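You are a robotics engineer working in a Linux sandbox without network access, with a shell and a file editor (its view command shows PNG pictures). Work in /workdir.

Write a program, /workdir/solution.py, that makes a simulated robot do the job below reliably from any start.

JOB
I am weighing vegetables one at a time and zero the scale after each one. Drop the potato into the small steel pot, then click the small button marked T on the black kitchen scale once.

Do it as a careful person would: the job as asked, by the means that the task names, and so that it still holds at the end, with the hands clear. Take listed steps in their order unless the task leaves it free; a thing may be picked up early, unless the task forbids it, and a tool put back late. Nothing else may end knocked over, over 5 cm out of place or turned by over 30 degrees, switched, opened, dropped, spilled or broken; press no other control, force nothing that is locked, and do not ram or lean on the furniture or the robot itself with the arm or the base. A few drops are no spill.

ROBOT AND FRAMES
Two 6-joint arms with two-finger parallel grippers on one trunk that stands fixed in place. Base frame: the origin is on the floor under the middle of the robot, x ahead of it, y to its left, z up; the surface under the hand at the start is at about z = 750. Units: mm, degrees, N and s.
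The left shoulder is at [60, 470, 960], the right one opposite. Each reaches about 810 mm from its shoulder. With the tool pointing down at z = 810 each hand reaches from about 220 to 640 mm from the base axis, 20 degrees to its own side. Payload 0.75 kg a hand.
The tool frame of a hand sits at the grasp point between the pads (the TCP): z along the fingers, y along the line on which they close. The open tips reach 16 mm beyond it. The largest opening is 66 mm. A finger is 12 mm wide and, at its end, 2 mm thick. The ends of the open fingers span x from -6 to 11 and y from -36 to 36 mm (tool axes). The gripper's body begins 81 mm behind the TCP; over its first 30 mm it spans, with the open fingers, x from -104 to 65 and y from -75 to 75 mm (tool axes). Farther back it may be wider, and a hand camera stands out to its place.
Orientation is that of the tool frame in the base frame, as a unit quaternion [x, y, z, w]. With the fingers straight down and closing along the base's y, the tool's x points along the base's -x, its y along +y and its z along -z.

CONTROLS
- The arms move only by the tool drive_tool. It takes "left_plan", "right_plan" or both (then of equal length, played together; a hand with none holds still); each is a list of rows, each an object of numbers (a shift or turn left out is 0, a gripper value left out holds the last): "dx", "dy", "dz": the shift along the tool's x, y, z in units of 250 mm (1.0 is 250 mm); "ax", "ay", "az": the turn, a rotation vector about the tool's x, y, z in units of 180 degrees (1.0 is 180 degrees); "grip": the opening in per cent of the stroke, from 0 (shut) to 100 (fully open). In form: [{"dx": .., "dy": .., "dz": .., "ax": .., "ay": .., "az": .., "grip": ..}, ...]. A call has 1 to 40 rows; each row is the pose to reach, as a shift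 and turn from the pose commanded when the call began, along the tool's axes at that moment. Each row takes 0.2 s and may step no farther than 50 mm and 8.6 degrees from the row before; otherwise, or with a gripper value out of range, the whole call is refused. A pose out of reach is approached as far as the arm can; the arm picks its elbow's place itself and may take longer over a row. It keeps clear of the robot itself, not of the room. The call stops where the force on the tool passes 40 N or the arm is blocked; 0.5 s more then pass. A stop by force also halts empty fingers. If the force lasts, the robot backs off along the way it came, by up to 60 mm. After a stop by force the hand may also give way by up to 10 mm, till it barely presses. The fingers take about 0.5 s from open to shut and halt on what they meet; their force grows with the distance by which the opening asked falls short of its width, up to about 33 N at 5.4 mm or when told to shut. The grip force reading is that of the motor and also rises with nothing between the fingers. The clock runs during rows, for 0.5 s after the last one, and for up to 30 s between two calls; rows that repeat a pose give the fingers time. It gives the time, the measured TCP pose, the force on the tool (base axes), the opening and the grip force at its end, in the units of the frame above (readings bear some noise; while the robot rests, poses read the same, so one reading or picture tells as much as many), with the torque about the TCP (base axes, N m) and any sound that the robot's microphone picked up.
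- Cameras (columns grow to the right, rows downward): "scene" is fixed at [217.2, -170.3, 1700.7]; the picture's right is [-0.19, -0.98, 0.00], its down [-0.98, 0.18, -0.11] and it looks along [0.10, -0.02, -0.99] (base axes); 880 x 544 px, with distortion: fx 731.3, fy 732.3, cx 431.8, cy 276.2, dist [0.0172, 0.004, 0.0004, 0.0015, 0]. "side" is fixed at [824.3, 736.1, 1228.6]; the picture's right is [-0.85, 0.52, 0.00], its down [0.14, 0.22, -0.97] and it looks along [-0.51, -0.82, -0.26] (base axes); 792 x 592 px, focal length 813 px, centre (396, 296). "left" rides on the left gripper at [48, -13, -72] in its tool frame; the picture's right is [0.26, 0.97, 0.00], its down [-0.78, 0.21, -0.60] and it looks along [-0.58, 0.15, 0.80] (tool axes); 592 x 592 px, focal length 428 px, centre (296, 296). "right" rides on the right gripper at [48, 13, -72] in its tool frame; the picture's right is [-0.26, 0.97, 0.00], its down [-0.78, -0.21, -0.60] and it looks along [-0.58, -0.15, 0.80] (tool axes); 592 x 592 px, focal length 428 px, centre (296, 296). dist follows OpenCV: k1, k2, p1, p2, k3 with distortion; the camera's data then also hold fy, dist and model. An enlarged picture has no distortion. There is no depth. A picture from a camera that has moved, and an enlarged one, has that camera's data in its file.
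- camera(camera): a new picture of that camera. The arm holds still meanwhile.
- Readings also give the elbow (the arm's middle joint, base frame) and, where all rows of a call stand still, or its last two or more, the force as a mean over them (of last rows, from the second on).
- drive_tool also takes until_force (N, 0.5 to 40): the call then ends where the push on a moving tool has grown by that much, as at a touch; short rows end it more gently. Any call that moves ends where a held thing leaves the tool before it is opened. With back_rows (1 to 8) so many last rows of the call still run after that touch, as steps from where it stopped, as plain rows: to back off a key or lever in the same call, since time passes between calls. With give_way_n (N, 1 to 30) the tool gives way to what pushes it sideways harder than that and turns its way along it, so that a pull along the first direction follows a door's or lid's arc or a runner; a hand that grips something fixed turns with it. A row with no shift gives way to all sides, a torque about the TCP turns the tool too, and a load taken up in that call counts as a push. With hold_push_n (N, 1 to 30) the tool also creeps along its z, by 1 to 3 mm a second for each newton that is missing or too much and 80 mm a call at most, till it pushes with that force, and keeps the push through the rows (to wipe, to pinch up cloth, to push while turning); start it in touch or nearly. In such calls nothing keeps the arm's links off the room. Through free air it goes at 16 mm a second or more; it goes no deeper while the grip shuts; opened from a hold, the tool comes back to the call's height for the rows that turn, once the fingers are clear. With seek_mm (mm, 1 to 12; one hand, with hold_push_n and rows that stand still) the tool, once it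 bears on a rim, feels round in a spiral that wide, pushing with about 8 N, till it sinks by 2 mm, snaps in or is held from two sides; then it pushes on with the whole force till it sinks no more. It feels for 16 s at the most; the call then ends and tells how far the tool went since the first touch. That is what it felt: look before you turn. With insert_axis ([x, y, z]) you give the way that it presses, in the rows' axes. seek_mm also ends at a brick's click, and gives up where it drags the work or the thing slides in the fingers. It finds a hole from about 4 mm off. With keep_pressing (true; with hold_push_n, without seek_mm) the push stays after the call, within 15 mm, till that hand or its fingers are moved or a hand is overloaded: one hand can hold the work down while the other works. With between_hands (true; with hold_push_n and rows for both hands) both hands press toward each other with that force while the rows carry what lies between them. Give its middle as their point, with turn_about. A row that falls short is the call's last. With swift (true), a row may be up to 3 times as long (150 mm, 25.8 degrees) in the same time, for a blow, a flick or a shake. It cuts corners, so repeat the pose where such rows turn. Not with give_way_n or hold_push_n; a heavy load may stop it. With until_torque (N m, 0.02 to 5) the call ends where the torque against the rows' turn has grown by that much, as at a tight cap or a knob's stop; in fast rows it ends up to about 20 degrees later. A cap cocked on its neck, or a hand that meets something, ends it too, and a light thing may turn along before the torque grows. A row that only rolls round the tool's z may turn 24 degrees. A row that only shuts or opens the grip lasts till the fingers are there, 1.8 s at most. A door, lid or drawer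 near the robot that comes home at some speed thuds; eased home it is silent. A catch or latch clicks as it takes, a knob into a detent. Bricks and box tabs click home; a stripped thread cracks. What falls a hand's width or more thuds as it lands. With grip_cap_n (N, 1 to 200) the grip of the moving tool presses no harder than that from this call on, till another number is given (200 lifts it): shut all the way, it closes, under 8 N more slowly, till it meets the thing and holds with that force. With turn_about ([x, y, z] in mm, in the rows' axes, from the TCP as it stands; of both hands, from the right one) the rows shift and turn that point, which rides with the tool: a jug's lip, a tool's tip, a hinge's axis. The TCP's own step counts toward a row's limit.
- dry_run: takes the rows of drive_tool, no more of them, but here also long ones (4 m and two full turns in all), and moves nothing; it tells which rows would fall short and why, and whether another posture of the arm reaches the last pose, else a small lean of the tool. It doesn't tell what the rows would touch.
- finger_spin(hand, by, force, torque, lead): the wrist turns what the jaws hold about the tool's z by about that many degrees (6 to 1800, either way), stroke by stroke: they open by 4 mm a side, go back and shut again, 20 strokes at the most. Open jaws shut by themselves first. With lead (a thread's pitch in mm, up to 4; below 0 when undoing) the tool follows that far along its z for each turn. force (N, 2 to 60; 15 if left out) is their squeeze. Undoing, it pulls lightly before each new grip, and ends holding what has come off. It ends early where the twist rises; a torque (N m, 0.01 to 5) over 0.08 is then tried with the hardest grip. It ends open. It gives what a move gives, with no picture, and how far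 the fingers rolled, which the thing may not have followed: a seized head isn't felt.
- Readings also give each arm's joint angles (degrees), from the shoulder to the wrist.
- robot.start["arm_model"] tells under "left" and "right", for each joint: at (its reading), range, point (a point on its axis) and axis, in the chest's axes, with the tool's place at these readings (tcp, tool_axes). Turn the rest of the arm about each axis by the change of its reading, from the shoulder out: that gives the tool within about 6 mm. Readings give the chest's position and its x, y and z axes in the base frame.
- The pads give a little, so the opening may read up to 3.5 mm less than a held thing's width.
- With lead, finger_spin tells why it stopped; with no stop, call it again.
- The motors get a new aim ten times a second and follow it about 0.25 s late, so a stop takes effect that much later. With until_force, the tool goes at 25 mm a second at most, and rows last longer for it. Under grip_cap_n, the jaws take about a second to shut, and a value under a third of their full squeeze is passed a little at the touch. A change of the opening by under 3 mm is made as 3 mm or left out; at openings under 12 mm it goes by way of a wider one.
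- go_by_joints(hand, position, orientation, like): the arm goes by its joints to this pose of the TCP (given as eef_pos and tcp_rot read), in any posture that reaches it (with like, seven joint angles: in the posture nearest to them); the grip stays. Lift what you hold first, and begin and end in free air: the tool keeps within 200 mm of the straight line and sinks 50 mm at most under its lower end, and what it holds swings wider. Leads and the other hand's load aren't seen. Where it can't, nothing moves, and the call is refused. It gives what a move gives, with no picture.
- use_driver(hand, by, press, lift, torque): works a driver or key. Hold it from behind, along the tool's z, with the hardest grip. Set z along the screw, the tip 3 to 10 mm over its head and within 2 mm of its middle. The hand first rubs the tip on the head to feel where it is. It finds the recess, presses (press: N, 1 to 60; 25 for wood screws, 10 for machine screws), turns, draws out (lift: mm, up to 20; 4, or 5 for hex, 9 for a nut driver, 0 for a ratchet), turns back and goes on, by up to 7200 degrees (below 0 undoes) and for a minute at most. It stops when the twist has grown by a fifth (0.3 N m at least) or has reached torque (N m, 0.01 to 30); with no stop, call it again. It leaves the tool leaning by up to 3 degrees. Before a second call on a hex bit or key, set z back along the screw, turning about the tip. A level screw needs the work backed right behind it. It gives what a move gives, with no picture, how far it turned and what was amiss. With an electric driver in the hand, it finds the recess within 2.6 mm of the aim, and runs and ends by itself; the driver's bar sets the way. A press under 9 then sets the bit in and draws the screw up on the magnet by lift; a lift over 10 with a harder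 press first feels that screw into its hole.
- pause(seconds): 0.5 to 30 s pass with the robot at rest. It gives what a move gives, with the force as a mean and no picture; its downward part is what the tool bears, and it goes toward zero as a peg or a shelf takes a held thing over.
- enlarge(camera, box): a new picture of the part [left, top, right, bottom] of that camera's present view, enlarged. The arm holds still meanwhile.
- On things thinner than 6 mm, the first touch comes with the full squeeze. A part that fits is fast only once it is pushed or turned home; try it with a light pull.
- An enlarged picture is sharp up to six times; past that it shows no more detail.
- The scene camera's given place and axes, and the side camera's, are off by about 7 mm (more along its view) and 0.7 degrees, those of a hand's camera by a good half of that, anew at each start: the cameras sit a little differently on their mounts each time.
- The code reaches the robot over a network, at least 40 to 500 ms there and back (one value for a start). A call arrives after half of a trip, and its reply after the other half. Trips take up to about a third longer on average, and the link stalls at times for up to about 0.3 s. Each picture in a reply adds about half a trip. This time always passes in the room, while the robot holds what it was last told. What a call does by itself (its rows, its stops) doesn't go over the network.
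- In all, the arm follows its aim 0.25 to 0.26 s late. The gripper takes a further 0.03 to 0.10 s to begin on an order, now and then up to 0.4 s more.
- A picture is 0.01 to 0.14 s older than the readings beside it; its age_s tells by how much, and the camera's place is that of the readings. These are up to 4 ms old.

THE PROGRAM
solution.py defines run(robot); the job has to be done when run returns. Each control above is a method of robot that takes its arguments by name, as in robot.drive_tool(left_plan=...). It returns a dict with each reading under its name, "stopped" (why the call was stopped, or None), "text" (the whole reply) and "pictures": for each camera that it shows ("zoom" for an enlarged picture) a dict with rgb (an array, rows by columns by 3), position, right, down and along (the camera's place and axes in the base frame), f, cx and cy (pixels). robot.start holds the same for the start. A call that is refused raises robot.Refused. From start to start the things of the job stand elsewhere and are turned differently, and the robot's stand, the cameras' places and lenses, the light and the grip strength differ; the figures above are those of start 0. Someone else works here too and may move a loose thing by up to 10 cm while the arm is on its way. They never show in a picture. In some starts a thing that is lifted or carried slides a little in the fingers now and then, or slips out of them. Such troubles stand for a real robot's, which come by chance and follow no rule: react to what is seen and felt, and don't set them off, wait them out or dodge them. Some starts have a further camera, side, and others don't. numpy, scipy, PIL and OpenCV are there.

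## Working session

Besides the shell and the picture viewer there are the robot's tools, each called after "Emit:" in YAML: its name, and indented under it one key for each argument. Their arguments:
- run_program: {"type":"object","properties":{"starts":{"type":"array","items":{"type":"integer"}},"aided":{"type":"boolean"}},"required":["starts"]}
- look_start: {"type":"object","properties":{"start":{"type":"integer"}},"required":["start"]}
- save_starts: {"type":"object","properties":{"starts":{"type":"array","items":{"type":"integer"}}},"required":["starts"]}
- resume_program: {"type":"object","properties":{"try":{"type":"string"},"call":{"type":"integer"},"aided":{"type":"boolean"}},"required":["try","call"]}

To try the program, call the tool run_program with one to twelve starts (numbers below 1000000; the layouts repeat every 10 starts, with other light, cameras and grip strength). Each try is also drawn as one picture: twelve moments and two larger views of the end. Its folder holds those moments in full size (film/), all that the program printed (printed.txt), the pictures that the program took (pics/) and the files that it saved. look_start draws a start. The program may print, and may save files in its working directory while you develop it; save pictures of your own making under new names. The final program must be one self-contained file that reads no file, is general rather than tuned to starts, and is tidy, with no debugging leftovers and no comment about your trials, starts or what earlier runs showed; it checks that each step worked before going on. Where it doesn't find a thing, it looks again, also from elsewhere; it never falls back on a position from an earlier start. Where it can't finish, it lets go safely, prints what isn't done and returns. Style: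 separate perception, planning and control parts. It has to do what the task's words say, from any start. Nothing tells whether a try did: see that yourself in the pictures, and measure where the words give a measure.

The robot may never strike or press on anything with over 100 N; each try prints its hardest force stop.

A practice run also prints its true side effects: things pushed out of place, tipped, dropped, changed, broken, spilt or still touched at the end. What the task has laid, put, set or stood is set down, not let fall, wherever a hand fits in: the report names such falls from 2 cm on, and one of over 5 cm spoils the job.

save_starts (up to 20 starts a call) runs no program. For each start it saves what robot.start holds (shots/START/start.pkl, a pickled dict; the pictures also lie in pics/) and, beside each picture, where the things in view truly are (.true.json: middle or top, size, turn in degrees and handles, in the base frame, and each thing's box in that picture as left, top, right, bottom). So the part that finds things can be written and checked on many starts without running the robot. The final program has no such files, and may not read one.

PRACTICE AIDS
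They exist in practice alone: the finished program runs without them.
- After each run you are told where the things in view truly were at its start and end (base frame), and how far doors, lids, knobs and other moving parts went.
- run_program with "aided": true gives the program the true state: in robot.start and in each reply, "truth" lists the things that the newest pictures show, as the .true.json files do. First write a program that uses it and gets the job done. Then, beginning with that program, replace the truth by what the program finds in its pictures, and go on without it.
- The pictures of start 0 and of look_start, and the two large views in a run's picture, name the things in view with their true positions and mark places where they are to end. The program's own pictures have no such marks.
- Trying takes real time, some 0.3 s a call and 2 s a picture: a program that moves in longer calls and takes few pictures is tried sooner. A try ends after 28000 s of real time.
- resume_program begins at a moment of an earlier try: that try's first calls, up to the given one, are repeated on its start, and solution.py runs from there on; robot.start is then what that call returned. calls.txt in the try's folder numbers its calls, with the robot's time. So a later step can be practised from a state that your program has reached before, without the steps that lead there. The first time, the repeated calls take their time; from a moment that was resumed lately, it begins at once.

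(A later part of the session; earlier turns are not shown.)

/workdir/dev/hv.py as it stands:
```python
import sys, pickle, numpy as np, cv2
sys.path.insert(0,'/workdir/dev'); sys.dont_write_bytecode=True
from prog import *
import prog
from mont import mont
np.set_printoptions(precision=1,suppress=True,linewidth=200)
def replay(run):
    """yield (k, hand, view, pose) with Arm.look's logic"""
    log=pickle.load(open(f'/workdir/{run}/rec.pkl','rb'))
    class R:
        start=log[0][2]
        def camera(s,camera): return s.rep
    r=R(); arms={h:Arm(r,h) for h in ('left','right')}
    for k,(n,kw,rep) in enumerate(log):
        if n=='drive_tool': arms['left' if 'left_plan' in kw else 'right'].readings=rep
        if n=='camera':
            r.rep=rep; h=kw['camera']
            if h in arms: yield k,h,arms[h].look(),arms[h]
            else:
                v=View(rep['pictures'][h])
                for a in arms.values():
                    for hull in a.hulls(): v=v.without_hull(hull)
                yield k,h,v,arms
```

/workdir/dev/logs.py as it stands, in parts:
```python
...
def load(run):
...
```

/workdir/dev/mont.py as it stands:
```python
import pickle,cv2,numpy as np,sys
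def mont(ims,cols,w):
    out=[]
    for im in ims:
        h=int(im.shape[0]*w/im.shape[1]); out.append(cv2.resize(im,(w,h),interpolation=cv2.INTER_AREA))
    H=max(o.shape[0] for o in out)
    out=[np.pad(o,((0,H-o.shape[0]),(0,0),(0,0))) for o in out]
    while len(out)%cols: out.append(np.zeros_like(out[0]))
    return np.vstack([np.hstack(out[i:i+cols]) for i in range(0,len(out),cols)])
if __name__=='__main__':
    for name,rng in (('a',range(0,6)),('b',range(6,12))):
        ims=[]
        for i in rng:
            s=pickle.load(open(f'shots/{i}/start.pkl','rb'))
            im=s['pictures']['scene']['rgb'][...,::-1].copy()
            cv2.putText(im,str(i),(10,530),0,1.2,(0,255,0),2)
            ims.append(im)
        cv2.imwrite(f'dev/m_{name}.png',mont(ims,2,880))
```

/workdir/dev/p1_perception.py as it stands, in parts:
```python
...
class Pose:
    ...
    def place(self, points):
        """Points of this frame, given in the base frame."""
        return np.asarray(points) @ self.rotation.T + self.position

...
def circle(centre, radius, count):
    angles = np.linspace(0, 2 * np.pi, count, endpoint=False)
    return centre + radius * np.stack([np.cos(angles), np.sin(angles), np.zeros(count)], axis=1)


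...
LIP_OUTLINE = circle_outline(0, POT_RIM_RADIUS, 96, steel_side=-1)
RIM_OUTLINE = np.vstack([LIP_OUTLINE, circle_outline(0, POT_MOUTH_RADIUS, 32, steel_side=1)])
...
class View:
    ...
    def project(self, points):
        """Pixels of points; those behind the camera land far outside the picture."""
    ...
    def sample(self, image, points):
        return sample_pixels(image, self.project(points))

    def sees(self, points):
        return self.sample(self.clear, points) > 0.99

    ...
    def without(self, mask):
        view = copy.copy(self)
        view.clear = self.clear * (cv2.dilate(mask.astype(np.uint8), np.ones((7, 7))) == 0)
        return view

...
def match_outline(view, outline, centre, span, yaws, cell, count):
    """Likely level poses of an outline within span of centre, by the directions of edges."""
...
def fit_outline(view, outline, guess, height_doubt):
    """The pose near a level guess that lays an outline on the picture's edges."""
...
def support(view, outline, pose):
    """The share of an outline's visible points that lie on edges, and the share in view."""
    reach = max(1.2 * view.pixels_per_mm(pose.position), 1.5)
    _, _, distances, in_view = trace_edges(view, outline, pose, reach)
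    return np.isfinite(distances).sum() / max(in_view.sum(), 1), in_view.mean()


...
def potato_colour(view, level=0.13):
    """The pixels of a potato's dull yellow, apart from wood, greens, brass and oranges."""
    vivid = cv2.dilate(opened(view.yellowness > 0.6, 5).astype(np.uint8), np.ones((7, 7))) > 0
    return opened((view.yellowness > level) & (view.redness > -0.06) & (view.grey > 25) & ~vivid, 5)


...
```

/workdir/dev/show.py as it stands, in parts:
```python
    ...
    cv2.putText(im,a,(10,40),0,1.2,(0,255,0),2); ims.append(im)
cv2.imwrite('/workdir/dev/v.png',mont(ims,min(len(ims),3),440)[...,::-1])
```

Emit:
run_program:
  starts: [25,24,5,26,28,29,30,31,32,33]

```text
start 25: the program ran to its end; ended at 212 s after 111 calls; force stops 0; side effects: none; picture: runs/008_start25/film.png
truly, at the start (base frame, mm): potato middle [568.0, -3.0, 772.0], turned 173.0 degrees; small steel pot middle [488.0, -160.0, 808.0], turned -90.0 degrees; kitchen scale tare button middle [384.0, -215.0, 769.0], slid to -0.0 (shut 0.0, open 2.0); spice mill crank middle [616.0, -200.0, 909.0], turned to 0.0 degrees (shut 0.0, open 360.0); kitchen scale middle [470.0, -160.0, 759.0], turned -90.0 degrees; steel plate middle [580.0, -440.0, 762.0], turned 102.0 degrees; box spice mill middle [680.0, -200.0, 816.0], turned 180.0 degrees; steel bowl middle [630.0, -490.0, 773.0], turned 157.0 degrees; spice mill drawer middle [680.0, -178.0, 774.0], slid to 0.0 (shut 0.0, open 70.0)
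truly, at the end (base frame, mm): potato middle [467.0, -167.0, 795.0], turned 85.0 degrees; small steel pot middle [488.0, -160.0, 808.0], turned -90.0 degrees; kitchen scale tare button middle [384.0, -215.0, 769.0], slid to -0.0 (shut 0.0, open 2.0); spice mill crank middle [616.0, -200.0, 909.0], turned to 0.0 degrees (shut 0.0, open 360.0); kitchen scale middle [470.0, -160.0, 759.0], turned -90.0 degrees; steel plate middle [580.0, -440.0, 762.0], turned 102.0 degrees; steel bowl middle [630.0, -490.0, 773.0], turned 157.0 degrees
truly, parts that move: kitchen scale tare button slides from 0 (shut) to 2 (open) mm: -0 at the start, -0 to -0 on the way, -0 at the end; spice mill crank turns from 0 (shut) to 360 (open) degrees: 0 at the start, 0 to 0 on the way, 0 at the end; spice mill drawer slides from 0 (shut) to 70 (open) mm: 0 at the start, 0 to 0 on the way, 0 at the end
Looking again: the potato is off its expected place.
Looking again: the left hand could not line up with its goal.
Looking again: the potato is off its expected place.
Done: the potato is in the pot and the T button was clicked once.

start 24: the program ran to its end; ended at 89 s after 52 calls; force stops 0; side effects: none; picture: runs/008_start24/film.png
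truly, at the start (base frame, mm): potato middle [369.0, 92.0, 772.0], turned -73.0 degrees; small steel pot middle [438.0, -60.0, 808.0], turned -90.0 degrees; kitchen scale tare button middle [334.0, -115.0, 769.0], slid to -0.0 (shut 0.0, open 2.0); spice mill crank middle [566.0, -100.0, 909.0], turned to 0.0 degrees (shut 0.0, open 360.0); kitchen scale middle [420.0, -60.0, 759.0], turned -90.0 degrees; box spice mill middle [630.0, -100.0, 816.0], turned 180.0 degrees; steel plate middle [530.0, -340.0, 762.0], turned 102.0 degrees; spice mill drawer middle [630.0, -78.0, 774.0], slid to 0.0 (shut 0.0, open 70.0)
truly, at the end (base frame, mm): potato middle [465.0, -67.0, 795.0], turned -69.0 degrees; small steel pot middle [438.0, -60.0, 808.0], turned -90.0 degrees; kitchen scale tare button middle [334.0, -115.0, 769.0], slid to -0.0 (shut 0.0, open 2.0); steel plate middle [530.0, -340.0, 762.0], turned 102.0 degrees; steel bowl middle [580.0, -390.0, 773.0], turned 157.0 degrees; spice mill crank middle [566.0, -100.0, 909.0], turned to 0.0 degrees (shut 0.0, open 360.0); kitchen scale middle [420.0, -60.0, 759.0], turned -90.0 degrees
truly, parts that move: kitchen scale tare button slides from 0 (shut) to 2 (open) mm: -0 at the start, -0 to -0 on the way, -0 at the end; spice mill crank turns from 0 (shut) to 360 (open) degrees: 0 at the start, 0 to 0 on the way, 0 at the end; spice mill drawer slides from 0 (shut) to 70 (open) mm: 0 at the start, 0 to 0 on the way, 0 at the end
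Looking again: the potato is off its expected place.
Done: the potato is in the pot and the T button was clicked once.

start 5: the program ran to its end; ended at 506 s after 335 calls; force stops 0; side effects: none; picture: runs/008_start5/film.png
truly, at the start (base frame, mm): potato middle [568.0, -3.0, 772.0], turned 173.0 degrees; small steel pot middle [488.0, -160.0, 808.0], turned -90.0 degrees; kitchen scale tare button middle [384.0, -215.0, 769.0], slid to -0.0 (shut 0.0, open 2.0); spice mill crank middle [616.0, -200.0, 909.0], turned to 0.0 degrees (shut 0.0, open 360.0); kitchen scale middle [470.0, -160.0, 759.0], turned -90.0 degrees; steel plate middle [580.0, -440.0, 762.0], turned 102.0 degrees; steel bowl middle [630.0, -490.0, 773.0], turned 157.0 degrees; box spice mill middle [680.0, -200.0, 816.0], turned 180.0 degrees
truly, at the end (base frame, mm): potato middle [568.0, -3.0, 772.0], turned 173.0 degrees; small steel pot middle [488.0, -160.0, 808.0], turned -90.0 degrees; kitchen scale tare button middle [384.0, -215.0, 769.0], slid to -0.0 (shut 0.0, open 2.0); spice mill crank middle [616.0, -200.0, 909.0], turned to 0.0 degrees (shut 0.0, open 360.0); kitchen scale middle [470.0, -160.0, 759.0], turned -90.0 degrees; steel plate middle [580.0, -440.0, 762.0], turned 102.0 degrees; steel bowl middle [630.0, -490.0, 773.0], turned 157.0 degrees
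truly, parts that move: kitchen scale tare button slides from 0 (shut) to 2 (open) mm: -0 at the start, -0 to -0 on the way, -0 at the end; spice mill crank turns from 0 (shut) to 360 (open) degrees: 0 at the start, 0 to 0 on the way, 0 at the end; spice mill drawer slides from 0 (shut) to 70 (open) mm: 0 at the start, 0 to 0 on the way, 0 at the end
Looking again: the potato is off its expected place.
Looking again: the left hand could not line up with its goal.
Looking again: the left hand could not line up with its goal.
Looking again: the left hand could not line up with its goal.
Looking again: the left hand could not line up with its goal.
Looking again: the left hand could not line up with its goal.
Looking again: the left hand could not line up with its goal.
Looking again: the left hand could not line up with its goal.
Looking again: the left hand could not line up with its goal.
Looking again: the left hand could not line up with its goal.
Looking again: the left hand could not line up with its goal.
Looking again: the left hand could not line up with its goal.
Looking again: the potato is off its expected place.
Looking again: the left hand could not line up with its goal.
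Not done: the potato is not in the pot, so the T button was left alone.

start 26: the program ran to its end; ended at 259 s after 146 calls; force stops 0; side effects: none; picture: runs/008_start26/film.png
truly, at the start (base frame, mm): potato middle [341.0, 42.0, 772.0], turned -93.0 degrees; small steel pot middle [438.0, -110.0, 808.0], turned -90.0 degrees; kitchen scale tare button middle [334.0, -165.0, 769.0], slid to -0.0 (shut 0.0, open 2.0); spice mill crank middle [566.0, -150.0, 909.0], turned to 0.0 degrees (shut 0.0, open 360.0); kitchen scale middle [420.0, -110.0, 759.0], turned -90.0 degrees; steel plate middle [530.0, -390.0, 762.0], turned 102.0 degrees; box spice mill middle [630.0, -150.0, 816.0], turned 180.0 degrees; spice mill drawer middle [630.0, -128.0, 774.0], slid to 0.0 (shut 0.0, open 70.0); steel bowl middle [580.0, -440.0, 773.0], turned 157.0 degrees
truly, at the end (base frame, mm): potato middle [291.0, 34.0, 772.0], turned -148.0 degrees; small steel pot middle [438.0, -110.0, 808.0], turned -90.0 degrees; kitchen scale tare button middle [334.0, -165.0, 769.0], slid to -0.0 (shut 0.0, open 2.0); steel plate middle [530.0, -390.0, 762.0], turned 102.0 degrees; spice mill crank middle [566.0, -150.0, 909.0], turned to 0.0 degrees (shut 0.0, open 360.0); steel bowl middle [580.0, -440.0, 773.0], turned 157.0 degrees; kitchen scale middle [420.0, -110.0, 759.0], turned -90.0 degrees
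truly, parts that move: kitchen scale tare button slides from 0 (shut) to 2 (open) mm: -0 at the start, -0 to -0 on the way, -0 at the end; spice mill crank turns from 0 (shut) to 360 (open) degrees: 0 at the start, 0 to 0 on the way, 0 at the end; spice mill drawer slides from 0 (shut) to 70 (open) mm: 0 at the start, 0 to 0 on the way, 0 at the end
Looking again: the potato is off its expected place.
Looking again: the pot is not under the hand.
Looking again: the pot is not under the hand.
Looking again: the pot is not under the hand.
Looking again: the pot is not under the hand.
Looking again: the pot is not under the hand.
Looking again: the pot is not under the hand.
Looking again: the pot is not under the hand.
Looking again: the pot is not under the hand.
Looking again: the pot is not under the hand.
Looking again: the pot is not under the hand.
Looking again: the pot is not under the hand.
Looking again: the pot is not under the hand.
Looking again: the pot is not under the hand.
Not done: the potato is not in the pot, so the T button was left alone.

start 28: the program ran to its end; ended at 109 s after 53 calls; force stops 0; side effects: none; picture: runs/008_start28/film.png
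truly, at the start (base frame, mm): potato middle [433.0, -23.0, 772.0], turned 12.0 degrees; small steel pot middle [438.0, -160.0, 808.0], turned -90.0 degrees; kitchen scale tare button middle [334.0, -215.0, 769.0], slid to -0.0 (shut 0.0, open 2.0); spice mill crank middle [566.0, -200.0, 909.0], turned to 0.0 degrees (shut 0.0, open 360.0); steel plate middle [530.0, -440.0, 762.0], turned 102.0 degrees; kitchen scale middle [420.0, -160.0, 759.0], turned -90.0 degrees; steel bowl middle [580.0, -490.0, 773.0], turned 157.0 degrees; box spice mill middle [630.0, -200.0, 816.0], turned 180.0 degrees; spice mill drawer middle [630.0, -178.0, 774.0], slid to 0.0 (shut 0.0, open 70.0)
truly, at the end (base frame, mm): potato middle [442.0, -170.0, 795.0], turned 14.0 degrees; small steel pot middle [438.0, -160.0, 808.0], turned -90.0 degrees; kitchen scale tare button middle [334.0, -215.0, 769.0], slid to -0.0 (shut 0.0, open 2.0); spice mill crank middle [566.0, -200.0, 909.0], turned to 0.0 degrees (shut 0.0, open 360.0); steel plate middle [530.0, -440.0, 762.0], turned 102.0 degrees; kitchen scale middle [420.0, -160.0, 759.0], turned -90.0 degrees; steel bowl middle [580.0, -490.0, 773.0], turned 157.0 degrees; box spice mill middle [630.0, -200.0, 816.0], turned 180.0 degrees
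truly, parts that move: kitchen scale tare button slides from 0 (shut) to 2 (open) mm: -0 at the start, -0 to -0 on the way, -0 at the end; spice mill crank turns from 0 (shut) to 360 (open) degrees: 0 at the start, 0 to 0 on the way, 0 at the end; spice mill drawer slides from 0 (shut) to 70 (open) mm: 0 at the start, 0 to 0 on the way, 0 at the end
Looking again: the potato is off its expected place.
Done: the potato is in the pot and the T button was clicked once.

start 29: the program ran to its end; ended at 168 s after 86 calls; force stops 0; side effects: none; picture: runs/008_start29/film.png
truly, at the start (base frame, mm): potato middle [298.0, 37.0, 772.0], turned -68.0 degrees; small steel pot middle [438.0, -110.0, 808.0], turned -90.0 degrees; kitchen scale tare button middle [334.0, -165.0, 769.0], slid to -0.0 (shut 0.0, open 2.0); spice mill crank middle [566.0, -150.0, 909.0], turned to 0.0 degrees (shut 0.0, open 360.0); kitchen scale middle [420.0, -110.0, 759.0], turned -90.0 degrees; steel plate middle [530.0, -390.0, 762.0], turned 102.0 degrees; box spice mill middle [630.0, -150.0, 816.0], turned 180.0 degrees; spice mill drawer middle [630.0, -128.0, 774.0], slid to 0.0 (shut 0.0, open 70.0); steel bowl middle [580.0, -440.0, 773.0], turned 157.0 degrees
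truly, at the end (base frame, mm): potato middle [288.0, 51.0, 772.0], turned 26.0 degrees; small steel pot middle [438.0, -110.0, 808.0], turned -90.0 degrees; kitchen scale tare button middle [334.0, -165.0, 769.0], slid to -0.0 (shut 0.0, open 2.0); spice mill crank middle [566.0, -150.0, 909.0], turned to 0.0 degrees (shut 0.0, open 360.0); steel plate middle [530.0, -390.0, 762.0], turned 102.0 degrees; steel bowl middle [580.0, -440.0, 773.0], turned 157.0 degrees; kitchen scale middle [420.0, -110.0, 759.0], turned -90.0 degrees
truly, parts that move: kitchen scale tare button slides from 0 (shut) to 2 (open) mm: -0 at the start, -0 to -0 on the way, -0 at the end; spice mill crank turns from 0 (shut) to 360 (open) degrees: 0 at the start, 0 to 0 on the way, 0 at the end; spice mill drawer slides from 0 (shut) to 70 (open) mm: 0 at the start, 0 to 0 on the way, 0 at the end
Looking again: the pot is not under the hand.
Looking again: the pot is not under the hand.
Looking again: the pot is not under the hand.
Looking again: the pot is not under the hand.
Looking again: the pot is not under the hand.
Looking again: the pot is not under the hand.
Looking again: the pot is not under the hand.
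Looking again: the pot is not under the hand.
Looking again: the pot is not under the hand.
Looking again: the pot is not under the hand.
Looking again: the pot is not under the hand.
Looking again: the pot is not under the hand.
Looking again: the pot is not under the hand.
Looking again: the pot is not under the hand.
Not done: the potato is not in the pot, so the T button was left alone.

start 30: the program ran to its end; ended at 72 s after 47 calls; force stops 0; side effects: none; picture: runs/008_start30/film.png
truly, at the start (base frame, mm): potato middle [404.0, -23.0, 772.0], turned -170.0 degrees; small steel pot middle [438.0, -160.0, 808.0], turned -90.0 degrees; kitchen scale tare button middle [334.0, -215.0, 769.0], slid to -0.0 (shut 0.0, open 2.0); spice mill crank middle [566.0, -200.0, 909.0], turned to 0.0 degrees (shut 0.0, open 360.0); kitchen scale middle [420.0, -160.0, 759.0], turned -90.0 degrees; box spice mill middle [630.0, -200.0, 816.0], turned 180.0 degrees; steel plate middle [530.0, -440.0, 762.0], turned 102.0 degrees; spice mill drawer middle [630.0, -178.0, 774.0], slid to 0.0 (shut 0.0, open 70.0)
truly, at the end (base frame, mm): potato middle [436.0, -159.0, 794.0], turned -155.0 degrees; small steel pot middle [438.0, -160.0, 808.0], turned -90.0 degrees; kitchen scale tare button middle [334.0, -215.0, 769.0], slid to -0.0 (shut 0.0, open 2.0); spice mill crank middle [566.0, -200.0, 909.0], turned to 0.0 degrees (shut 0.0, open 360.0); steel plate middle [530.0, -440.0, 762.0], turned 102.0 degrees; kitchen scale middle [420.0, -160.0, 759.0], turned -90.0 degrees; steel bowl middle [580.0, -490.0, 773.0], turned 157.0 degrees; box spice mill middle [630.0, -200.0, 816.0], turned 180.0 degrees
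truly, parts that move: kitchen scale tare button slides from 0 (shut) to 2 (open) mm: -0 at the start, -0 to -0 on the way, -0 at the end; spice mill crank turns from 0 (shut) to 360 (open) degrees: 0 at the start, 0 to 0 on the way, 0 at the end; spice mill drawer slides from 0 (shut) to 70 (open) mm: 0 at the start, 0 to 0 on the way, 0 at the end
Done: the potato is in the pot and the T button was clicked once.

start 31: the program ran to its end; ended at 105 s after 59 calls; force stops 0; side effects: none; picture: runs/008_start31/film.png
truly, at the start (base frame, mm): potato middle [278.0, 43.0, 772.0], turned 5.0 degrees; small steel pot middle [388.0, -110.0, 808.0], turned -90.0 degrees; kitchen scale tare button middle [284.0, -165.0, 769.0], slid to -0.0 (shut 0.0, open 2.0); spice mill crank middle [516.0, -150.0, 909.0], turned to 0.0 degrees (shut 0.0, open 360.0); kitchen scale middle [370.0, -110.0, 759.0], turned -90.0 degrees; box spice mill middle [580.0, -150.0, 816.0], turned 180.0 degrees; spice mill drawer middle [580.0, -128.0, 774.0], slid to 0.0 (shut 0.0, open 70.0)
truly, at the end (base frame, mm): potato middle [385.0, -112.0, 794.0], turned 28.0 degrees; small steel pot middle [388.0, -110.0, 808.0], turned -90.0 degrees; kitchen scale tare button middle [284.0, -165.0, 769.0], slid to -0.0 (shut 0.0, open 2.0); spice mill crank middle [516.0, -150.0, 909.0], turned to 0.0 degrees (shut 0.0, open 360.0); steel plate middle [480.0, -390.0, 762.0], turned 102.0 degrees; steel bowl middle [530.0, -440.0, 773.0], turned 157.0 degrees; kitchen scale middle [370.0, -110.0, 759.0], turned -90.0 degrees; box spice mill middle [580.0, -150.0, 816.0], turned 180.0 degrees; spice mill drawer middle [580.0, -128.0, 774.0], slid to 0.0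 (shut 0.0, open 70.0)
truly, parts that move: kitchen scale tare button slides from 0 (shut) to 2 (open) mm: -0 at the start, -0 to -0 on the way, -0 at the end; spice mill crank turns from 0 (shut) to 360 (open) degrees: 0 at the start, 0 to 0 on the way, 0 at the end; spice mill drawer slides from 0 (shut) to 70 (open) mm: 0 at the start, 0 to 0 on the way, 0 at the end
Looking again: the pot has been moved.
Looking again: the pot has been moved.
Done: the potato is in the pot and the T button was clicked once.

start 32: the program ran to its end; ended at 143 s after 79 calls; force stops 0; side effects: none; picture: runs/008_start32/film.png
truly, at the start (base frame, mm): potato middle [467.0, 41.0, 772.0], turned 88.0 degrees; small steel pot middle [388.0, -110.0, 808.0], turned -90.0 degrees; kitchen scale tare button middle [284.0, -165.0, 769.0], slid to -0.0 (shut 0.0, open 2.0); spice mill crank middle [516.0, -150.0, 909.0], turned to 0.0 degrees (shut 0.0, open 360.0); kitchen scale middle [370.0, -110.0, 759.0], turned -90.0 degrees; box spice mill middle [580.0, -150.0, 816.0], turned 180.0 degrees; spice mill drawer middle [580.0, -128.0, 774.0], slid to 0.0 (shut 0.0, open 70.0)
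truly, at the end (base frame, mm): potato middle [419.0, -121.0, 794.0], turned 153.0 degrees; small steel pot middle [415.0, -123.0, 808.0], turned -90.0 degrees; kitchen scale tare button middle [284.0, -165.0, 769.0], slid to -0.0 (shut 0.0, open 2.0); spice mill crank middle [516.0, -150.0, 909.0], turned to 0.0 degrees (shut 0.0, open 360.0); steel plate middle [480.0, -390.0, 762.0], turned 102.0 degrees; steel bowl middle [530.0, -440.0, 773.0], turned 157.0 degrees; kitchen scale middle [370.0, -110.0, 759.0], turned -90.0 degrees; box spice mill middle [580.0, -150.0, 816.0], turned 180.0 degrees
truly, parts that move: kitchen scale tare button slides from 0 (shut) to 2 (open) mm: -0 at the start, -0 to -0 on the way, -0 at the end; spice mill crank turns from 0 (shut) to 360 (open) degrees: 0 at the start, 0 to 0 on the way, 0 at the end; spice mill drawer slides from 0 (shut) to 70 (open) mm: 0 at the start, 0 to 0 on the way, 0 at the end
Looking again: neither hand has room to grasp the potato.
Looking again: neither hand has room to grasp the potato.
Looking again: neither hand has room to grasp the potato.
Looking again: the potato is off its expected place.
Looking again: the potato is off its expected place.
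Done: the potato is in the pot and the T button was clicked once.

start 33: the program ran to its end; ended at 74 s after 48 calls; force stops 0; side effects: none; picture: runs/008_start33/film.png
truly, at the start (base frame, mm): potato middle [378.0, 33.0, 772.0], turned 15.0 degrees; small steel pot middle [388.0, -110.0, 808.0], turned -90.0 degrees; kitchen scale tare button middle [284.0, -165.0, 769.0], slid to -0.0 (shut 0.0, open 2.0); spice mill crank middle [516.0, -150.0, 909.0], turned to 0.0 degrees (shut 0.0, open 360.0); steel plate middle [480.0, -390.0, 762.0], turned 102.0 degrees; steel bowl middle [530.0, -440.0, 773.0], turned 157.0 degrees; box spice mill middle [580.0, -150.0, 816.0], turned 180.0 degrees; kitchen scale middle [370.0, -110.0, 759.0], turned -90.0 degrees; spice mill drawer middle [580.0, -128.0, 774.0], slid to 0.0 (shut 0.0, open 70.0); jar lid middle [740.0, -210.0, 811.0], turned -99.0 degrees; plastic jar middle [740.0, -210.0, 783.0], turned -99.0 degrees; steel tumbler middle [800.0, -450.0, 800.0], turned -90.0 degrees
truly, at the end (base frame, mm): potato middle [376.0, -118.0, 794.0], turned 18.0 degrees; small steel pot middle [388.0, -110.0, 808.0], turned -90.0 degrees; kitchen scale tare button middle [284.0, -165.0, 769.0], slid to -0.0 (shut 0.0, open 2.0); spice mill crank middle [516.0, -150.0, 909.0], turned to 0.0 degrees (shut 0.0, open 360.0); steel plate middle [480.0, -390.0, 762.0], turned 102.0 degrees; steel bowl middle [530.0, -440.0, 773.0], turned 157.0 degrees; kitchen scale middle [370.0, -110.0, 759.0], turned -90.0 degrees; box spice mill middle [580.0, -150.0, 816.0], turned 180.0 degrees
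truly, parts that move: kitchen scale tare button slides from 0 (shut) to 2 (open) mm: -0 at the start, -0 to -0 on the way, -0 at the end; spice mill crank turns from 0 (shut) to 360 (open) degrees: 0 at the start, 0 to 0 on the way, 0 at the end; spice mill drawer slides from 0 (shut) to 70 (open) mm: 0 at the start, 0 to 0 on the way, 0 at the end
Looking again: the potato is off its expected place.
Done: the potato is in the pot and the T button was clicked once.
```

```bash
cd /workdir; ls runs | tail -12; f(){ grep -v "plan_route\|^    err\|find_mill\|camera_shift\|shows_potato_in_pot: False\|find_scale_case" $1 | cut -c1-130 | sed 's/heard=None//;s/stop=None//'; }; f runs/008_start5/log.txt | sed -n 12,75p; echo ======; f runs/008_start29/log.txt | sed -n 25,55p
```

```text
007_start25
007_start27
008_start24
008_start25
008_start26
008_start28
008_start29
008_start30
008_start31
008_start32
008_start33
008_start5
Looking again: the potato is off its expected place.
  [6] t=17.0 left rows=17 pos=[327.1, 378.2, 1048.0] F=[11.1, -4.3, 1.7] open=65.9  
  [7] camera {'camera': 'scene'}
    find_pot: [ 480.1 -154.   856.7] (0.1s)
    find_potato: [563.8   5.  772. ] yaw 7.0 (0.0s)
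    plan_grasp: [ 5.815e+02 -6.000e-01  7.763e+02] yaw -18 lean 40 roll -6 cost 11.0 (0.1s)
    plan_grasp: None (0.6s)
    plan_grasp: [ 5.815e+02 -6.000e-01  7.763e+02] yaw -18 lean 40 roll -6 cost 11.0 (0.1s)
  [8] t=23.3 left rows=16 pos=[480.1, 62.0, 913.7] F=[-8.7, 9.9, 0.3] open=65.9  
  [9] camera {'camera': 'left'}
    find_potato: [565.3   3.  771.7] yaw 27.2 (0.1s)
    find_pot: [ 481.4 -148.1  844. ] (0.0s)
    plan_grasp: [564.7   4.3 778.5] yaw 5 lean 40 roll -10 cost 12.4 (0.1s)
  [10] t=26.1 left rows=6 pos=[449.7, 36.1, 919.9] F=[-9.7, 16.2, 0.3] open=65.9  
  [11] camera {'camera': 'left'}
    find_potato: [ 5.802e+02 -4.000e-01  7.717e+02] yaw -15.3 (0.1s)
    find_pot: None (0.0s)
  [12] camera {'camera': 'scene'}
    find_pot: [ 480.1 -154.   856.7] (0.0s)
    plan_grasp: [581.8  -0.9 775.7] yaw -22 lean 40 roll -4 cost 6.8 (0.1s)
  [13] t=29.8 left rows=7 pos=[476.6, 59.4, 915.5] F=[10.3, -14.9, -3.5] open=65.9  
  [14] camera {'camera': 'left'}
    find_potato: [565.5   2.8 771.7] yaw 26.7 (0.1s)
    find_pot: [ 485.6 -153.6  840.8] (0.0s)
    plan_grasp: [565.    4.  778.3] yaw 4 lean 40 roll -10 cost 11.6 (0.1s)
  [15] t=32.7 left rows=7 pos=[450.1, 35.9, 924.7] F=[-9.6, 17.3, -0.5] open=65.9  
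  [16] camera {'camera': 'left'}
    find_potato: [580.1  -0.  771.7] yaw -13.0 (0.1s)
    find_pot: None (0.0s)
  [17] camera {'camera': 'scene'}
    find_pot: [ 480.1 -154.   856.6] (0.0s)
    plan_grasp: [ 5.815e+02 -1.000e-01  7.761e+02] yaw -18 lean 40 roll -6 cost 6.7 (0.1s)
  [18] t=36.1 left rows=6 pos=[477.1, 58.2, 915.0] F=[11.1, -16.6, -2.0] open=65.9  
  [19] camera {'camera': 'left'}
    find_potato: [565.3   2.7 771.7] yaw 28.4 (0.1s)
    find_pot: [ 487.5 -156.3  839.1] (0.0s)
    plan_grasp: [564.2   4.2 779.1] yaw 7 lean 40 roll -11 cost 12.0 (0.0s)
  [20] t=39.0 left rows=7 pos=[450.7, 36.7, 925.0] F=[-11.0, 17.2, -0.1] open=65.9  
  [21] camera {'camera': 'left'}
    find_potato: [5.805e+02 1.000e-01 7.717e+02] yaw -12.9 (0.1s)
    find_pot: None (0.0s)
  [22] camera {'camera': 'scene'}
    find_pot: [ 480.1 -154.   856.6] (0.0s)
    plan_grasp: [581.8   0.  776.1] yaw -18 lean 40 roll -6 cost 6.7 (0.1s)
  [23] t=42.6 left rows=7 pos=[476.1, 58.3, 915.2] F=[12.4, -15.7, -3.7] open=65.9  
  [24] camera {'camera': 'left'}
    find_potato: [565.    2.8 771.7] yaw 27.6 (0.1s)
    find_pot: [ 488.4 -157.6  838. ] (0.0s)
    plan_grasp: [564.2   4.1 778.7] yaw 6 lean 40 roll -10 cost 11.7 (0.1s)
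  [25] t=45.5 left rows=7 pos=[450.0, 35.7, 925.3] F=[-9.0, 16.9, -0.1] open=65.9  
  [26] camera {'camera': 'left'}
    find_potato: [580.2  -0.  771.7] yaw -12.0 (0.1s)
    find_pot: None (0.0s)
  [27] camera {'camera': 'scene'}
    find_pot: [ 480.1 -154.   856.6] (0.0s)
    plan_grasp: [5.812e+02 2.000e-01 7.766e+02] yaw -17 lean 40 roll -7 cost 6.7 (0.1s)
  [28] t=48.9 left rows=6 pos=[477.4, 60.4, 914.6] F=[12.9, -16.0, -3.4] open=65.9  
  [29] camera {'camera': 'left'}
    find_potato: [565.3   2.7 771.7] yaw -154.7 (0.1s)
    find_pot: [ 490.1 -159.4  837.2] (0.0s)
    plan_grasp: [565.3   3.6 777.6] yaw 2 lean 40 roll -9 cost 11.2 (0.1s)
  [30] t=51.6 left rows=6 pos=[450.0, 34.3, 926.2] F=[-9.0, 15.8, -0.4] open=65.9  
  [31] camera {'camera': 'left'}
    find_potato: [5.809e+02 3.000e-01 7.717e+02] yaw -10.9 (0.1s)
======
    plan_grasp: [303.6  37.6 774.6] yaw -48 lean 5 roll 0 cost 0.1 (0.1s)
  [11] t=18.1 right rows=5 pos=[301.6, 34.8, 771.2] F=[-6.7, -14.8, 4.9] open=66.0  
  [12] t=19.4 right rows=3 pos=[303.8, 39.3, 772.9] F=[-8.1, -13.4, -1.2] open=66.0  
  [13] camera {'camera': 'right'}
    find_potato: [301.   41.3 772.7] yaw 133.5 (0.0s)
    plan_grasp: [303.5  38.7 775. ] yaw -47 lean 5 roll 1 cost 0.1 (0.1s)
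  [14] t=21.3 right rows=3 pos=[304.7, 40.7, 773.5] F=[1.2, 3.7, -0.3] open=47.5  
  [15] t=24.1 right rows=11 pos=[294.8, 46.3, 915.4] F=[-8.2, -21.0, -8.1] open=47.5  
    plan_release: [ 437.2 -112.8  835.5] yaw -48 lean 0 roll -0 cost 1.5 (0.3s)
  [16] t=27.0 right rows=10 pos=[435.2, -113.6, 913.3] F=[18.4, 18.8, -0.3] open=47.5  
  [17] camera {'camera': 'right'}
    find_pot: [ 439.8 -112.9  847.5] (0.0s)
    plan_release: [ 442.4 -115.7  819.5] yaw -48 lean 0 roll -0 cost 1.9 (0.5s)
  [18] t=29.4 right rows=4 pos=[443.2, -114.8, 896.5] F=[3.1, 3.0, 5.4] open=47.5  
  [19] t=30.6 right rows=3 pos=[443.1, -115.6, 890.6] F=[-1.6, -2.1, 3.3] open=47.5  
  [20] camera {'camera': 'right'}
    find_pot: None (0.0s)
Looking again: the pot is not under the hand.
  [21] t=32.0 right rows=3 pos=[441.8, -116.8, 915.7] F=[-2.1, -2.7, -10.5] open=47.5  
  [22] t=36.7 right rows=20 pos=[328.4, -380.7, 1053.7] F=[13.4, 5.6, 3.1] open=47.5  
  [23] camera {'camera': 'scene'}
    find_pot: [ 433.8 -102.1  849.9] (0.1s)
    plan_release: [ 437.4 -100.1  828. ] yaw 35 lean 0 roll 0 cost 1.4 (0.2s)
  [24] t=41.4 right rows=15 pos=[437.8, -102.8, 912.4] F=[-18.0, -18.5, -5.3] open=47.5  
  [25] t=42.6 right rows=3 pos=[438.5, -99.5, 916.7] F=[-2.1, -3.0, -8.5] open=47.5  
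  [26] camera {'camera': 'right'}
    find_pot: None (0.0s)
Looking again: the pot is not under the hand.
  [27] t=46.5 right rows=15 pos=[326.5, -381.2, 1054.1] F=[12.5, 5.9, 3.8] open=47.5  
  [28] camera {'camera': 'scene'}
    find_pot: [ 433.8 -102.2  849.8] (0.1s)
```

```bash
cd /workdir; grep -B1 "find_pot: None" runs/008_start26/log.txt | grep camera | head -4; grep -B3 "not under" runs/008_start26/log.txt | head -12 | cut -c1-120; cat > dev/ev_pot.py <<'E'
from hv import *
ims=[]
for a in sys.argv[1:]:
    run,ks,near=a.split(':'); ks=list(map(int,ks.split(','))); near=np.array(eval(near),float)
    for k,h,view,arm in replay('runs/'+run):
        if k>max(ks): break
        if k not in ks: continue
        view=view.without(potato_colour(view))
        log=pickle.load(open(f'runs/{run}/rec.pkl','rb'))
        im=np.ascontiguousarray(log[k][2]['pictures'][h]['rgb']).copy(); im[view.clear==0]//=2
        print(run,k)
        for j,guess in enumerate(match_outline(view, RIM_OUTLINE, near, 130, [0.0], 1.5, 4)):
            p = fit_outline(view, RIM_OUTLINE, guess, 5.0)
            ring=p.place(circle(0,70.5,48)); ring=ring[view.sees(ring)]
            print('  ',guess.position,p.position,'%.2f %.2f'%support(view, LIP_OUTLINE, p), len(ring) and ('red %.2f grey %.0f'%(np.median(view.sample(view.redness,ring)),np.median(view.sample(view.grey,ring)))))
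            if j==0:
                for q in view.project(p.place(RIM_OUTLINE[:,:3])): cv2.circle(im,tuple(np.round(q).astype(int)),2,(255,0,0),-1)
        ims.append(im)
cv2.imwrite('/workdir/dev/v.png',mont(ims,3,440)[...,::-1])
E
K=$(grep -B2 "not under" runs/008_start26/log.txt | grep -o "\[[0-9]*\] camera" | head -2 | tr -d '[]a-z ' | paste -sd,); python dev/ev_pot.py "008_start29:17,20,26:(438,-110,848)" "008_start26:$K:(438,-110,848)"
```

```text
  [12] camera {'camera': 'scene'}
  [29] camera {'camera': 'right'}
  [38] camera {'camera': 'right'}
  [47] camera {'camera': 'right'}
    err [-0.1 -1.2 -1.5] [-0.1 -0.3 -0.2]
  [29] camera {'camera': 'right'}
    find_pot: None (0.0s)
Looking again: the pot is not under the hand.
--
    err [1.1 0.4 0.3] [ 0.2 -0.3  0. ]
  [38] camera {'camera': 'right'}
    find_pot: None (0.0s)
Looking again: the pot is not under the hand.
--
    err [1.5 0.7 0.6] [-0.1 -0.1 -0.1]
  [47] camera {'camera': 'right'}
008_start29 17
   [ 439.5 -111.5  848. ] [ 439.6 -112.6  847.4] 0.88 0.25 red 0.02 grey 220
   [ 433.5 -101.   848. ] [ 439.6 -112.6  847.3] 0.88 0.25 red 0.02 grey 220
   [ 445.5 -122.   848. ] [ 440.5 -113.3  847.4] 0.95 0.23 red 0.02 grey 216
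   [ 396.  -120.5  848. ] [ 397.  -120.3  846.3] 0.62 0.14 red 0.00 grey 250
008_start29 20
   [ 456. -107.  848.] [ 454.5 -106.9  849.1] 0.81 0.17 red 0.01 grey 181
   [ 327. -161.  848.] [ 322.7 -154.5  848.5] 0.38 0.14 red 0.01 grey 183
   [ 327.  -150.5  848. ] [ 333.2 -162.8  848.1] 0.50 0.12 red 0.01 grey 171
   [523.5 -18.5 848. ] [528.8 -22.5 847.4] 1.00 0.07 red 0.01 grey 177
008_start29 26
   [ 442.5 -114.5  848. ] [ 440.4 -112.4  848. ] 1.00 0.19 red 0.01 grey 218
   [ 432. -119.  848.] [ 440.4 -112.4  848. ] 1.00 0.19 red 0.01 grey 218
   [ 424.5 -132.5  848. ] [ 437.4 -125.7  842. ] 0.59 0.18 red 0.01 grey 210
   [ 453. -107.  848.] [ 450.6 -107.   847. ] 0.28 0.30 red 0.01 grey 184
008_start26 29
   [ 441.  -111.5  848. ] [ 439.9 -112.8  847.9] 1.00 0.12 red 0.04 grey 216
   [ 441. -101.  848.] [ 440.3 -113.   847.7] 1.00 0.12 red 0.04 grey 217
   [490.5  -6.5 848. ] [487.6  -4.3 847.1] 0.26 0.35 red 0.28 grey 179
   [511.5  -8.  848. ] [514.8  -5.1 848. ] 0.38 0.27 red 0.20 grey 203
008_start26 38
   [ 436.5 -111.5  848. ] [ 435.9 -113.6  849. ] 1.00 0.11 red 0.03 grey 229
   [501.  -18.5 848. ] [499.7 -22.1 848.5] 0.55 0.30 red 0.35 grey 122
   [499.5 -29.  848. ] [501.4 -20.4 848.1] 0.53 0.31 red 0.35 grey 119
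   [499.5  -8.  848. ] [500.3 -19.1 848. ] 0.47 0.31 red 0.35 grey 116
```

View /workdir/dev/v.png

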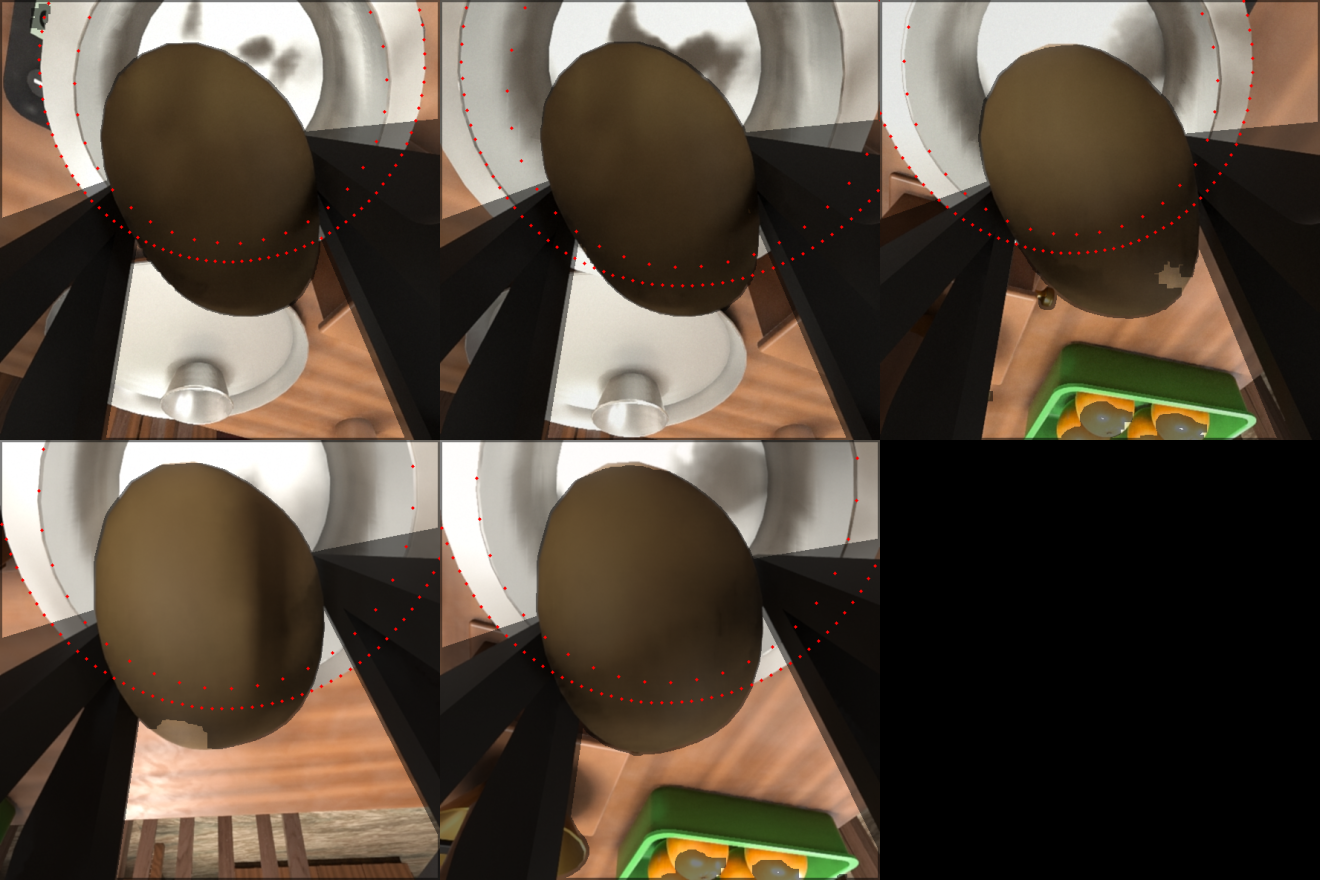

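```bash
cd /workdir; f(){ grep -v "plan_route\|^    err\|camera_shift\|shows_potato_in_pot: False" $1 | cut -c1-130 | sed 's/heard=None//;s/stop=None//'; }; f runs/008_start31/log.txt | sed -n 1,45p; echo ======; f runs/008_start32/log.txt | sed -n 1,75p
```

```text
  [1] t=3.9 left rows=16 pos=[328.3, 382.6, 1052.2] F=[14.0, -4.9, 4.2] open=66.0  
  [2] t=6.8 right rows=10 pos=[328.4, -381.4, 1051.2] F=[11.7, 5.0, 6.2] open=66.0  
  [3] camera {'camera': 'scene'}
    find_pot: [ 381.7 -112.2  850.4] (0.1s)
    find_scale_case: [ 365.5 -112.5  767.7] yaw -0.4 (0.5s)
    find_mill: [ 575.9 -153.2] (0.0s)
    find_potato: [271.4  42.3 772. ] yaw 23.6 (0.1s)
    plan_grasp: [275.   43.9 773.6] yaw 24 lean 5 roll -1 cost 1.2 (0.1s)
    plan_grasp: [274.7  44.4 773.7] yaw 34 lean 5 roll 3 cost 0.8 (0.0s)
    plan_grasp: [274.7  44.4 773.7] yaw 34 lean 5 roll 3 cost 0.8 (0.0s)
  [4] t=12.7 right rows=19 pos=[288.7, 44.2, 913.4] F=[-13.3, -30.0, -5.0] open=66.0  
  [5] camera {'camera': 'right'}
    find_potato: [270.9  36.1 772.2] yaw -158.8 (0.0s)
    find_pot: None (0.0s)
  [6] camera {'camera': 'scene'}
    find_pot: [312.  -63.2 848. ] (0.0s)
Looking again: the pot has been moved.
  [7] t=18.4 right rows=19 pos=[329.4, -381.9, 1047.3] F=[5.5, 2.3, -4.0] open=66.0  
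  [8] camera {'camera': 'scene'}
    find_pot: [ 381.7 -112.3  850.5] (0.1s)
    find_scale_case: [ 365.6 -112.6  767.8] yaw -0.5 (0.5s)
    find_mill: [ 575.8 -153.8] (0.0s)
    find_potato: [271.4  42.1 772. ] yaw -155.4 (0.1s)
    plan_grasp: [275.   43.7 773.6] yaw 25 lean 5 roll -0 cost 1.2 (0.1s)
    plan_grasp: [275.   43.7 773.7] yaw 25 lean 5 roll 2 cost 0.7 (0.0s)
    plan_grasp: [275.   43.7 773.7] yaw 25 lean 5 roll 2 cost 0.7 (0.0s)
  [9] t=24.3 right rows=19 pos=[285.4, 42.7, 911.5] F=[-11.8, -23.6, -4.5] open=66.0  
  [10] t=25.7 right rows=3 pos=[286.9, 42.4, 911.2] F=[7.7, 18.4, -2.2] open=66.0  
  [11] t=27.1 right rows=3 pos=[287.9, 42.8, 920.1] F=[7.9, 15.7, -3.6] open=66.0  
  [12] camera {'camera': 'right'}
    find_potato: [270.6  36.3 772.2] yaw 21.6 (0.0s)
    find_pot: None (0.0s)
  [13] camera {'camera': 'scene'}
    find_pot: [311.8 -65.  848. ] (0.0s)
Looking again: the pot has been moved.
  [14] t=32.8 right rows=19 pos=[327.8, -381.5, 1051.6] F=[4.6, 2.6, -5.1] open=66.0  
  [15] camera {'camera': 'scene'}
    find_pot: [ 381.7 -112.2  850.5] (0.1s)
    find_scale_case: [ 365.5 -112.5  767.8] yaw -0.5 (0.5s)
    find_mill: [ 575.8 -154.1] (0.0s)
    find_potato: [271.4  42.1 772. ] yaw 25.5 (0.1s)
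    plan_grasp: [274.9  43.8 773.6] yaw 25 lean 5 roll -0 cost 1.2 (0.1s)
    plan_grasp: [275.   43.8 773.7] yaw 26 lean 5 roll 2 cost 0.6 (0.0s)
    plan_grasp: [275.   43.8 773.7] yaw 26 lean 5 roll 2 cost 0.6 (0.0s)
  [16] t=38.7 right rows=19 pos=[291.1, 40.5, 910.1] F=[-10.0, -23.1, -3.1] open=66.0  
======
  [1] t=3.3 left rows=13 pos=[328.7, 380.7, 1052.1] F=[13.5, -6.2, 4.2] open=66.0  
  [2] t=6.1 right rows=10 pos=[329.7, -380.6, 1050.7] F=[12.1, 5.1, 5.4] open=66.0  
  [3] camera {'camera': 'scene'}
    find_pot: [ 361.2 -114.4  853. ] (0.1s)
    find_scale_case: [ 338.  -115.5  767.7] yaw 0.5 (0.5s)
    find_mill: [ 557.4 -153.4] (0.0s)
    find_potato: [831.1 180.5 772. ] yaw 54.8 (0.2s)
    plan_grasp: None (0.0s)
    plan_grasp: None (0.0s)
Looking again: neither hand has room to grasp the potato.
  [4] camera {'camera': 'scene'}
    find_pot: [ 361.1 -114.5  853. ] (0.1s)
    find_scale_case: [ 338.1 -115.4  767.7] yaw 0.6 (0.5s)
    find_mill: [ 557.6 -153.2] (0.0s)
    find_potato: [834.1 181.8 772.1] yaw 53.7 (0.1s)
    plan_grasp: None (0.0s)
    plan_grasp: None (0.0s)
Looking again: neither hand has room to grasp the potato.
  [5] camera {'camera': 'scene'}
    find_pot: [ 361.2 -114.5  852.8] (0.1s)
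    find_scale_case: [ 338.1 -115.5  767.6] yaw 0.5 (0.5s)
    find_mill: [ 557.5 -153.3] (0.0s)
    find_potato: [834.6 181.4 772.1] yaw 51.5 (0.1s)
    plan_grasp: None (0.0s)
    plan_grasp: None (0.0s)
Looking again: neither hand has room to grasp the potato.
  [6] camera {'camera': 'scene'}
    find_pot: [ 361.  -114.5  853.3] (0.1s)
    find_scale_case: [ 338.  -115.5  767.7] yaw 0.5 (0.5s)
    find_mill: [ 557.1 -153.3] (0.0s)
    find_potato: [438.1  35.1 771.9] yaw 105.5 (0.1s)
    plan_grasp: [439.   31.9 774.6] yaw -75 lean 10 roll -0 cost 1.3 (0.0s)
    plan_grasp: [435.1  43.3 777.2] yaw 107 lean 15 roll -8 cost 6.9 (0.2s)
    plan_grasp: [435.1  43.3 777.2] yaw 107 lean 15 roll -8 cost 6.9 (0.2s)
  [7] t=15.8 right rows=18 pos=[423.9, 4.4, 914.8] F=[-13.4, -16.6, -1.1] open=66.0  
  [8] camera {'camera': 'right'}
    find_potato: [467.4  47.7 772.1] yaw 106.7 (0.0s)
Looking again: the potato is off its expected place.
  [9] t=20.8 right rows=18 pos=[328.0, -382.0, 1044.8] F=[12.2, 4.5, 3.4] open=66.0  
  [10] camera {'camera': 'scene'}
    find_pot: [ 388.3 -127.7  852.4] (0.1s)
    find_scale_case: [ 338.1 -115.9  767.6] yaw 0.1 (0.5s)
    find_mill: [ 557.5 -153.3] (0.0s)
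    find_potato: [438.2  35.2 772. ] yaw 105.3 (0.1s)
    plan_grasp: [468.3  44.5 774.6] yaw -75 lean 10 roll -0 cost 1.3 (0.0s)
    plan_grasp: [461.9  48.9 782.4] yaw 125 lean 20 roll -20 cost 16.7 (0.3s)
    plan_grasp: [468.3  44.5 774.6] yaw -75 lean 10 roll -0 cost 1.3 (0.0s)
  [11] t=26.2 left rows=16 pos=[462.1, 73.3, 912.3] F=[-20.4, 19.6, -3.3] open=66.0  
  [12] t=27.6 left rows=3 pos=[462.4, 66.4, 917.3] F=[-2.2, 3.1, -7.3] open=66.0  
  [13] camera {'camera': 'left'}
    find_potato: [467.1  53.3 771.4] yaw 94.3 (0.0s)
    find_pot: None (0.0s)
  [14] camera {'camera': 'scene'}
    find_pot: [ 388.3 -127.7  852.2] (0.0s)
    plan_grasp: [467.3  49.7 773.7] yaw -86 lean 5 roll 2 cost 0.8 (0.0s)
  [15] t=30.2 left rows=4 pos=[459.8, 62.3, 921.9] F=[-21.6, 22.9, -5.8] open=66.0  
  [16] camera {'camera': 'left'}
    find_potato: [468.1  53.7 771.7] yaw 96.8 (0.0s)
    find_pot: None (0.0s)
  [17] camera {'camera': 'scene'}
    find_pot: [ 388.2 -127.7  852.5] (0.0s)
    plan_grasp: [468.4  50.1 773.9] yaw -83 lean 5 roll 3 cost 0.4 (0.0s)
  [18] t=33.8 left rows=9 pos=[465.4, 55.5, 848.7] F=[6.6, -4.3, 6.1] open=66.0  
  [19] camera {'camera': 'left'}
    find_potato: [466.6  50.6 771.3] yaw 95.2 (0.0s)
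    find_pot: None (0.0s)
  [20] camera {'camera': 'scene'}
    find_pot: [ 388.1 -127.7  852.6] (0.0s)
    plan_grasp: [466.8  46.9 773.5] yaw -85 lean 5 roll 3 cost 0.1 (0.0s)
  [21] t=36.8 left rows=6 pos=[464.6, 48.2, 806.8] F=[-16.1, 17.5, 3.3] open=66.0  
  [22] camera {'camera': 'left'}
    find_potato: [465.5  48.3 770.6] yaw -86.8 (0.0s)
    find_pot: None (0.0s)
  [23] camera {'camera': 'scene'}
    find_pot: [ 388.  -127.7  852.7] (0.0s)
```

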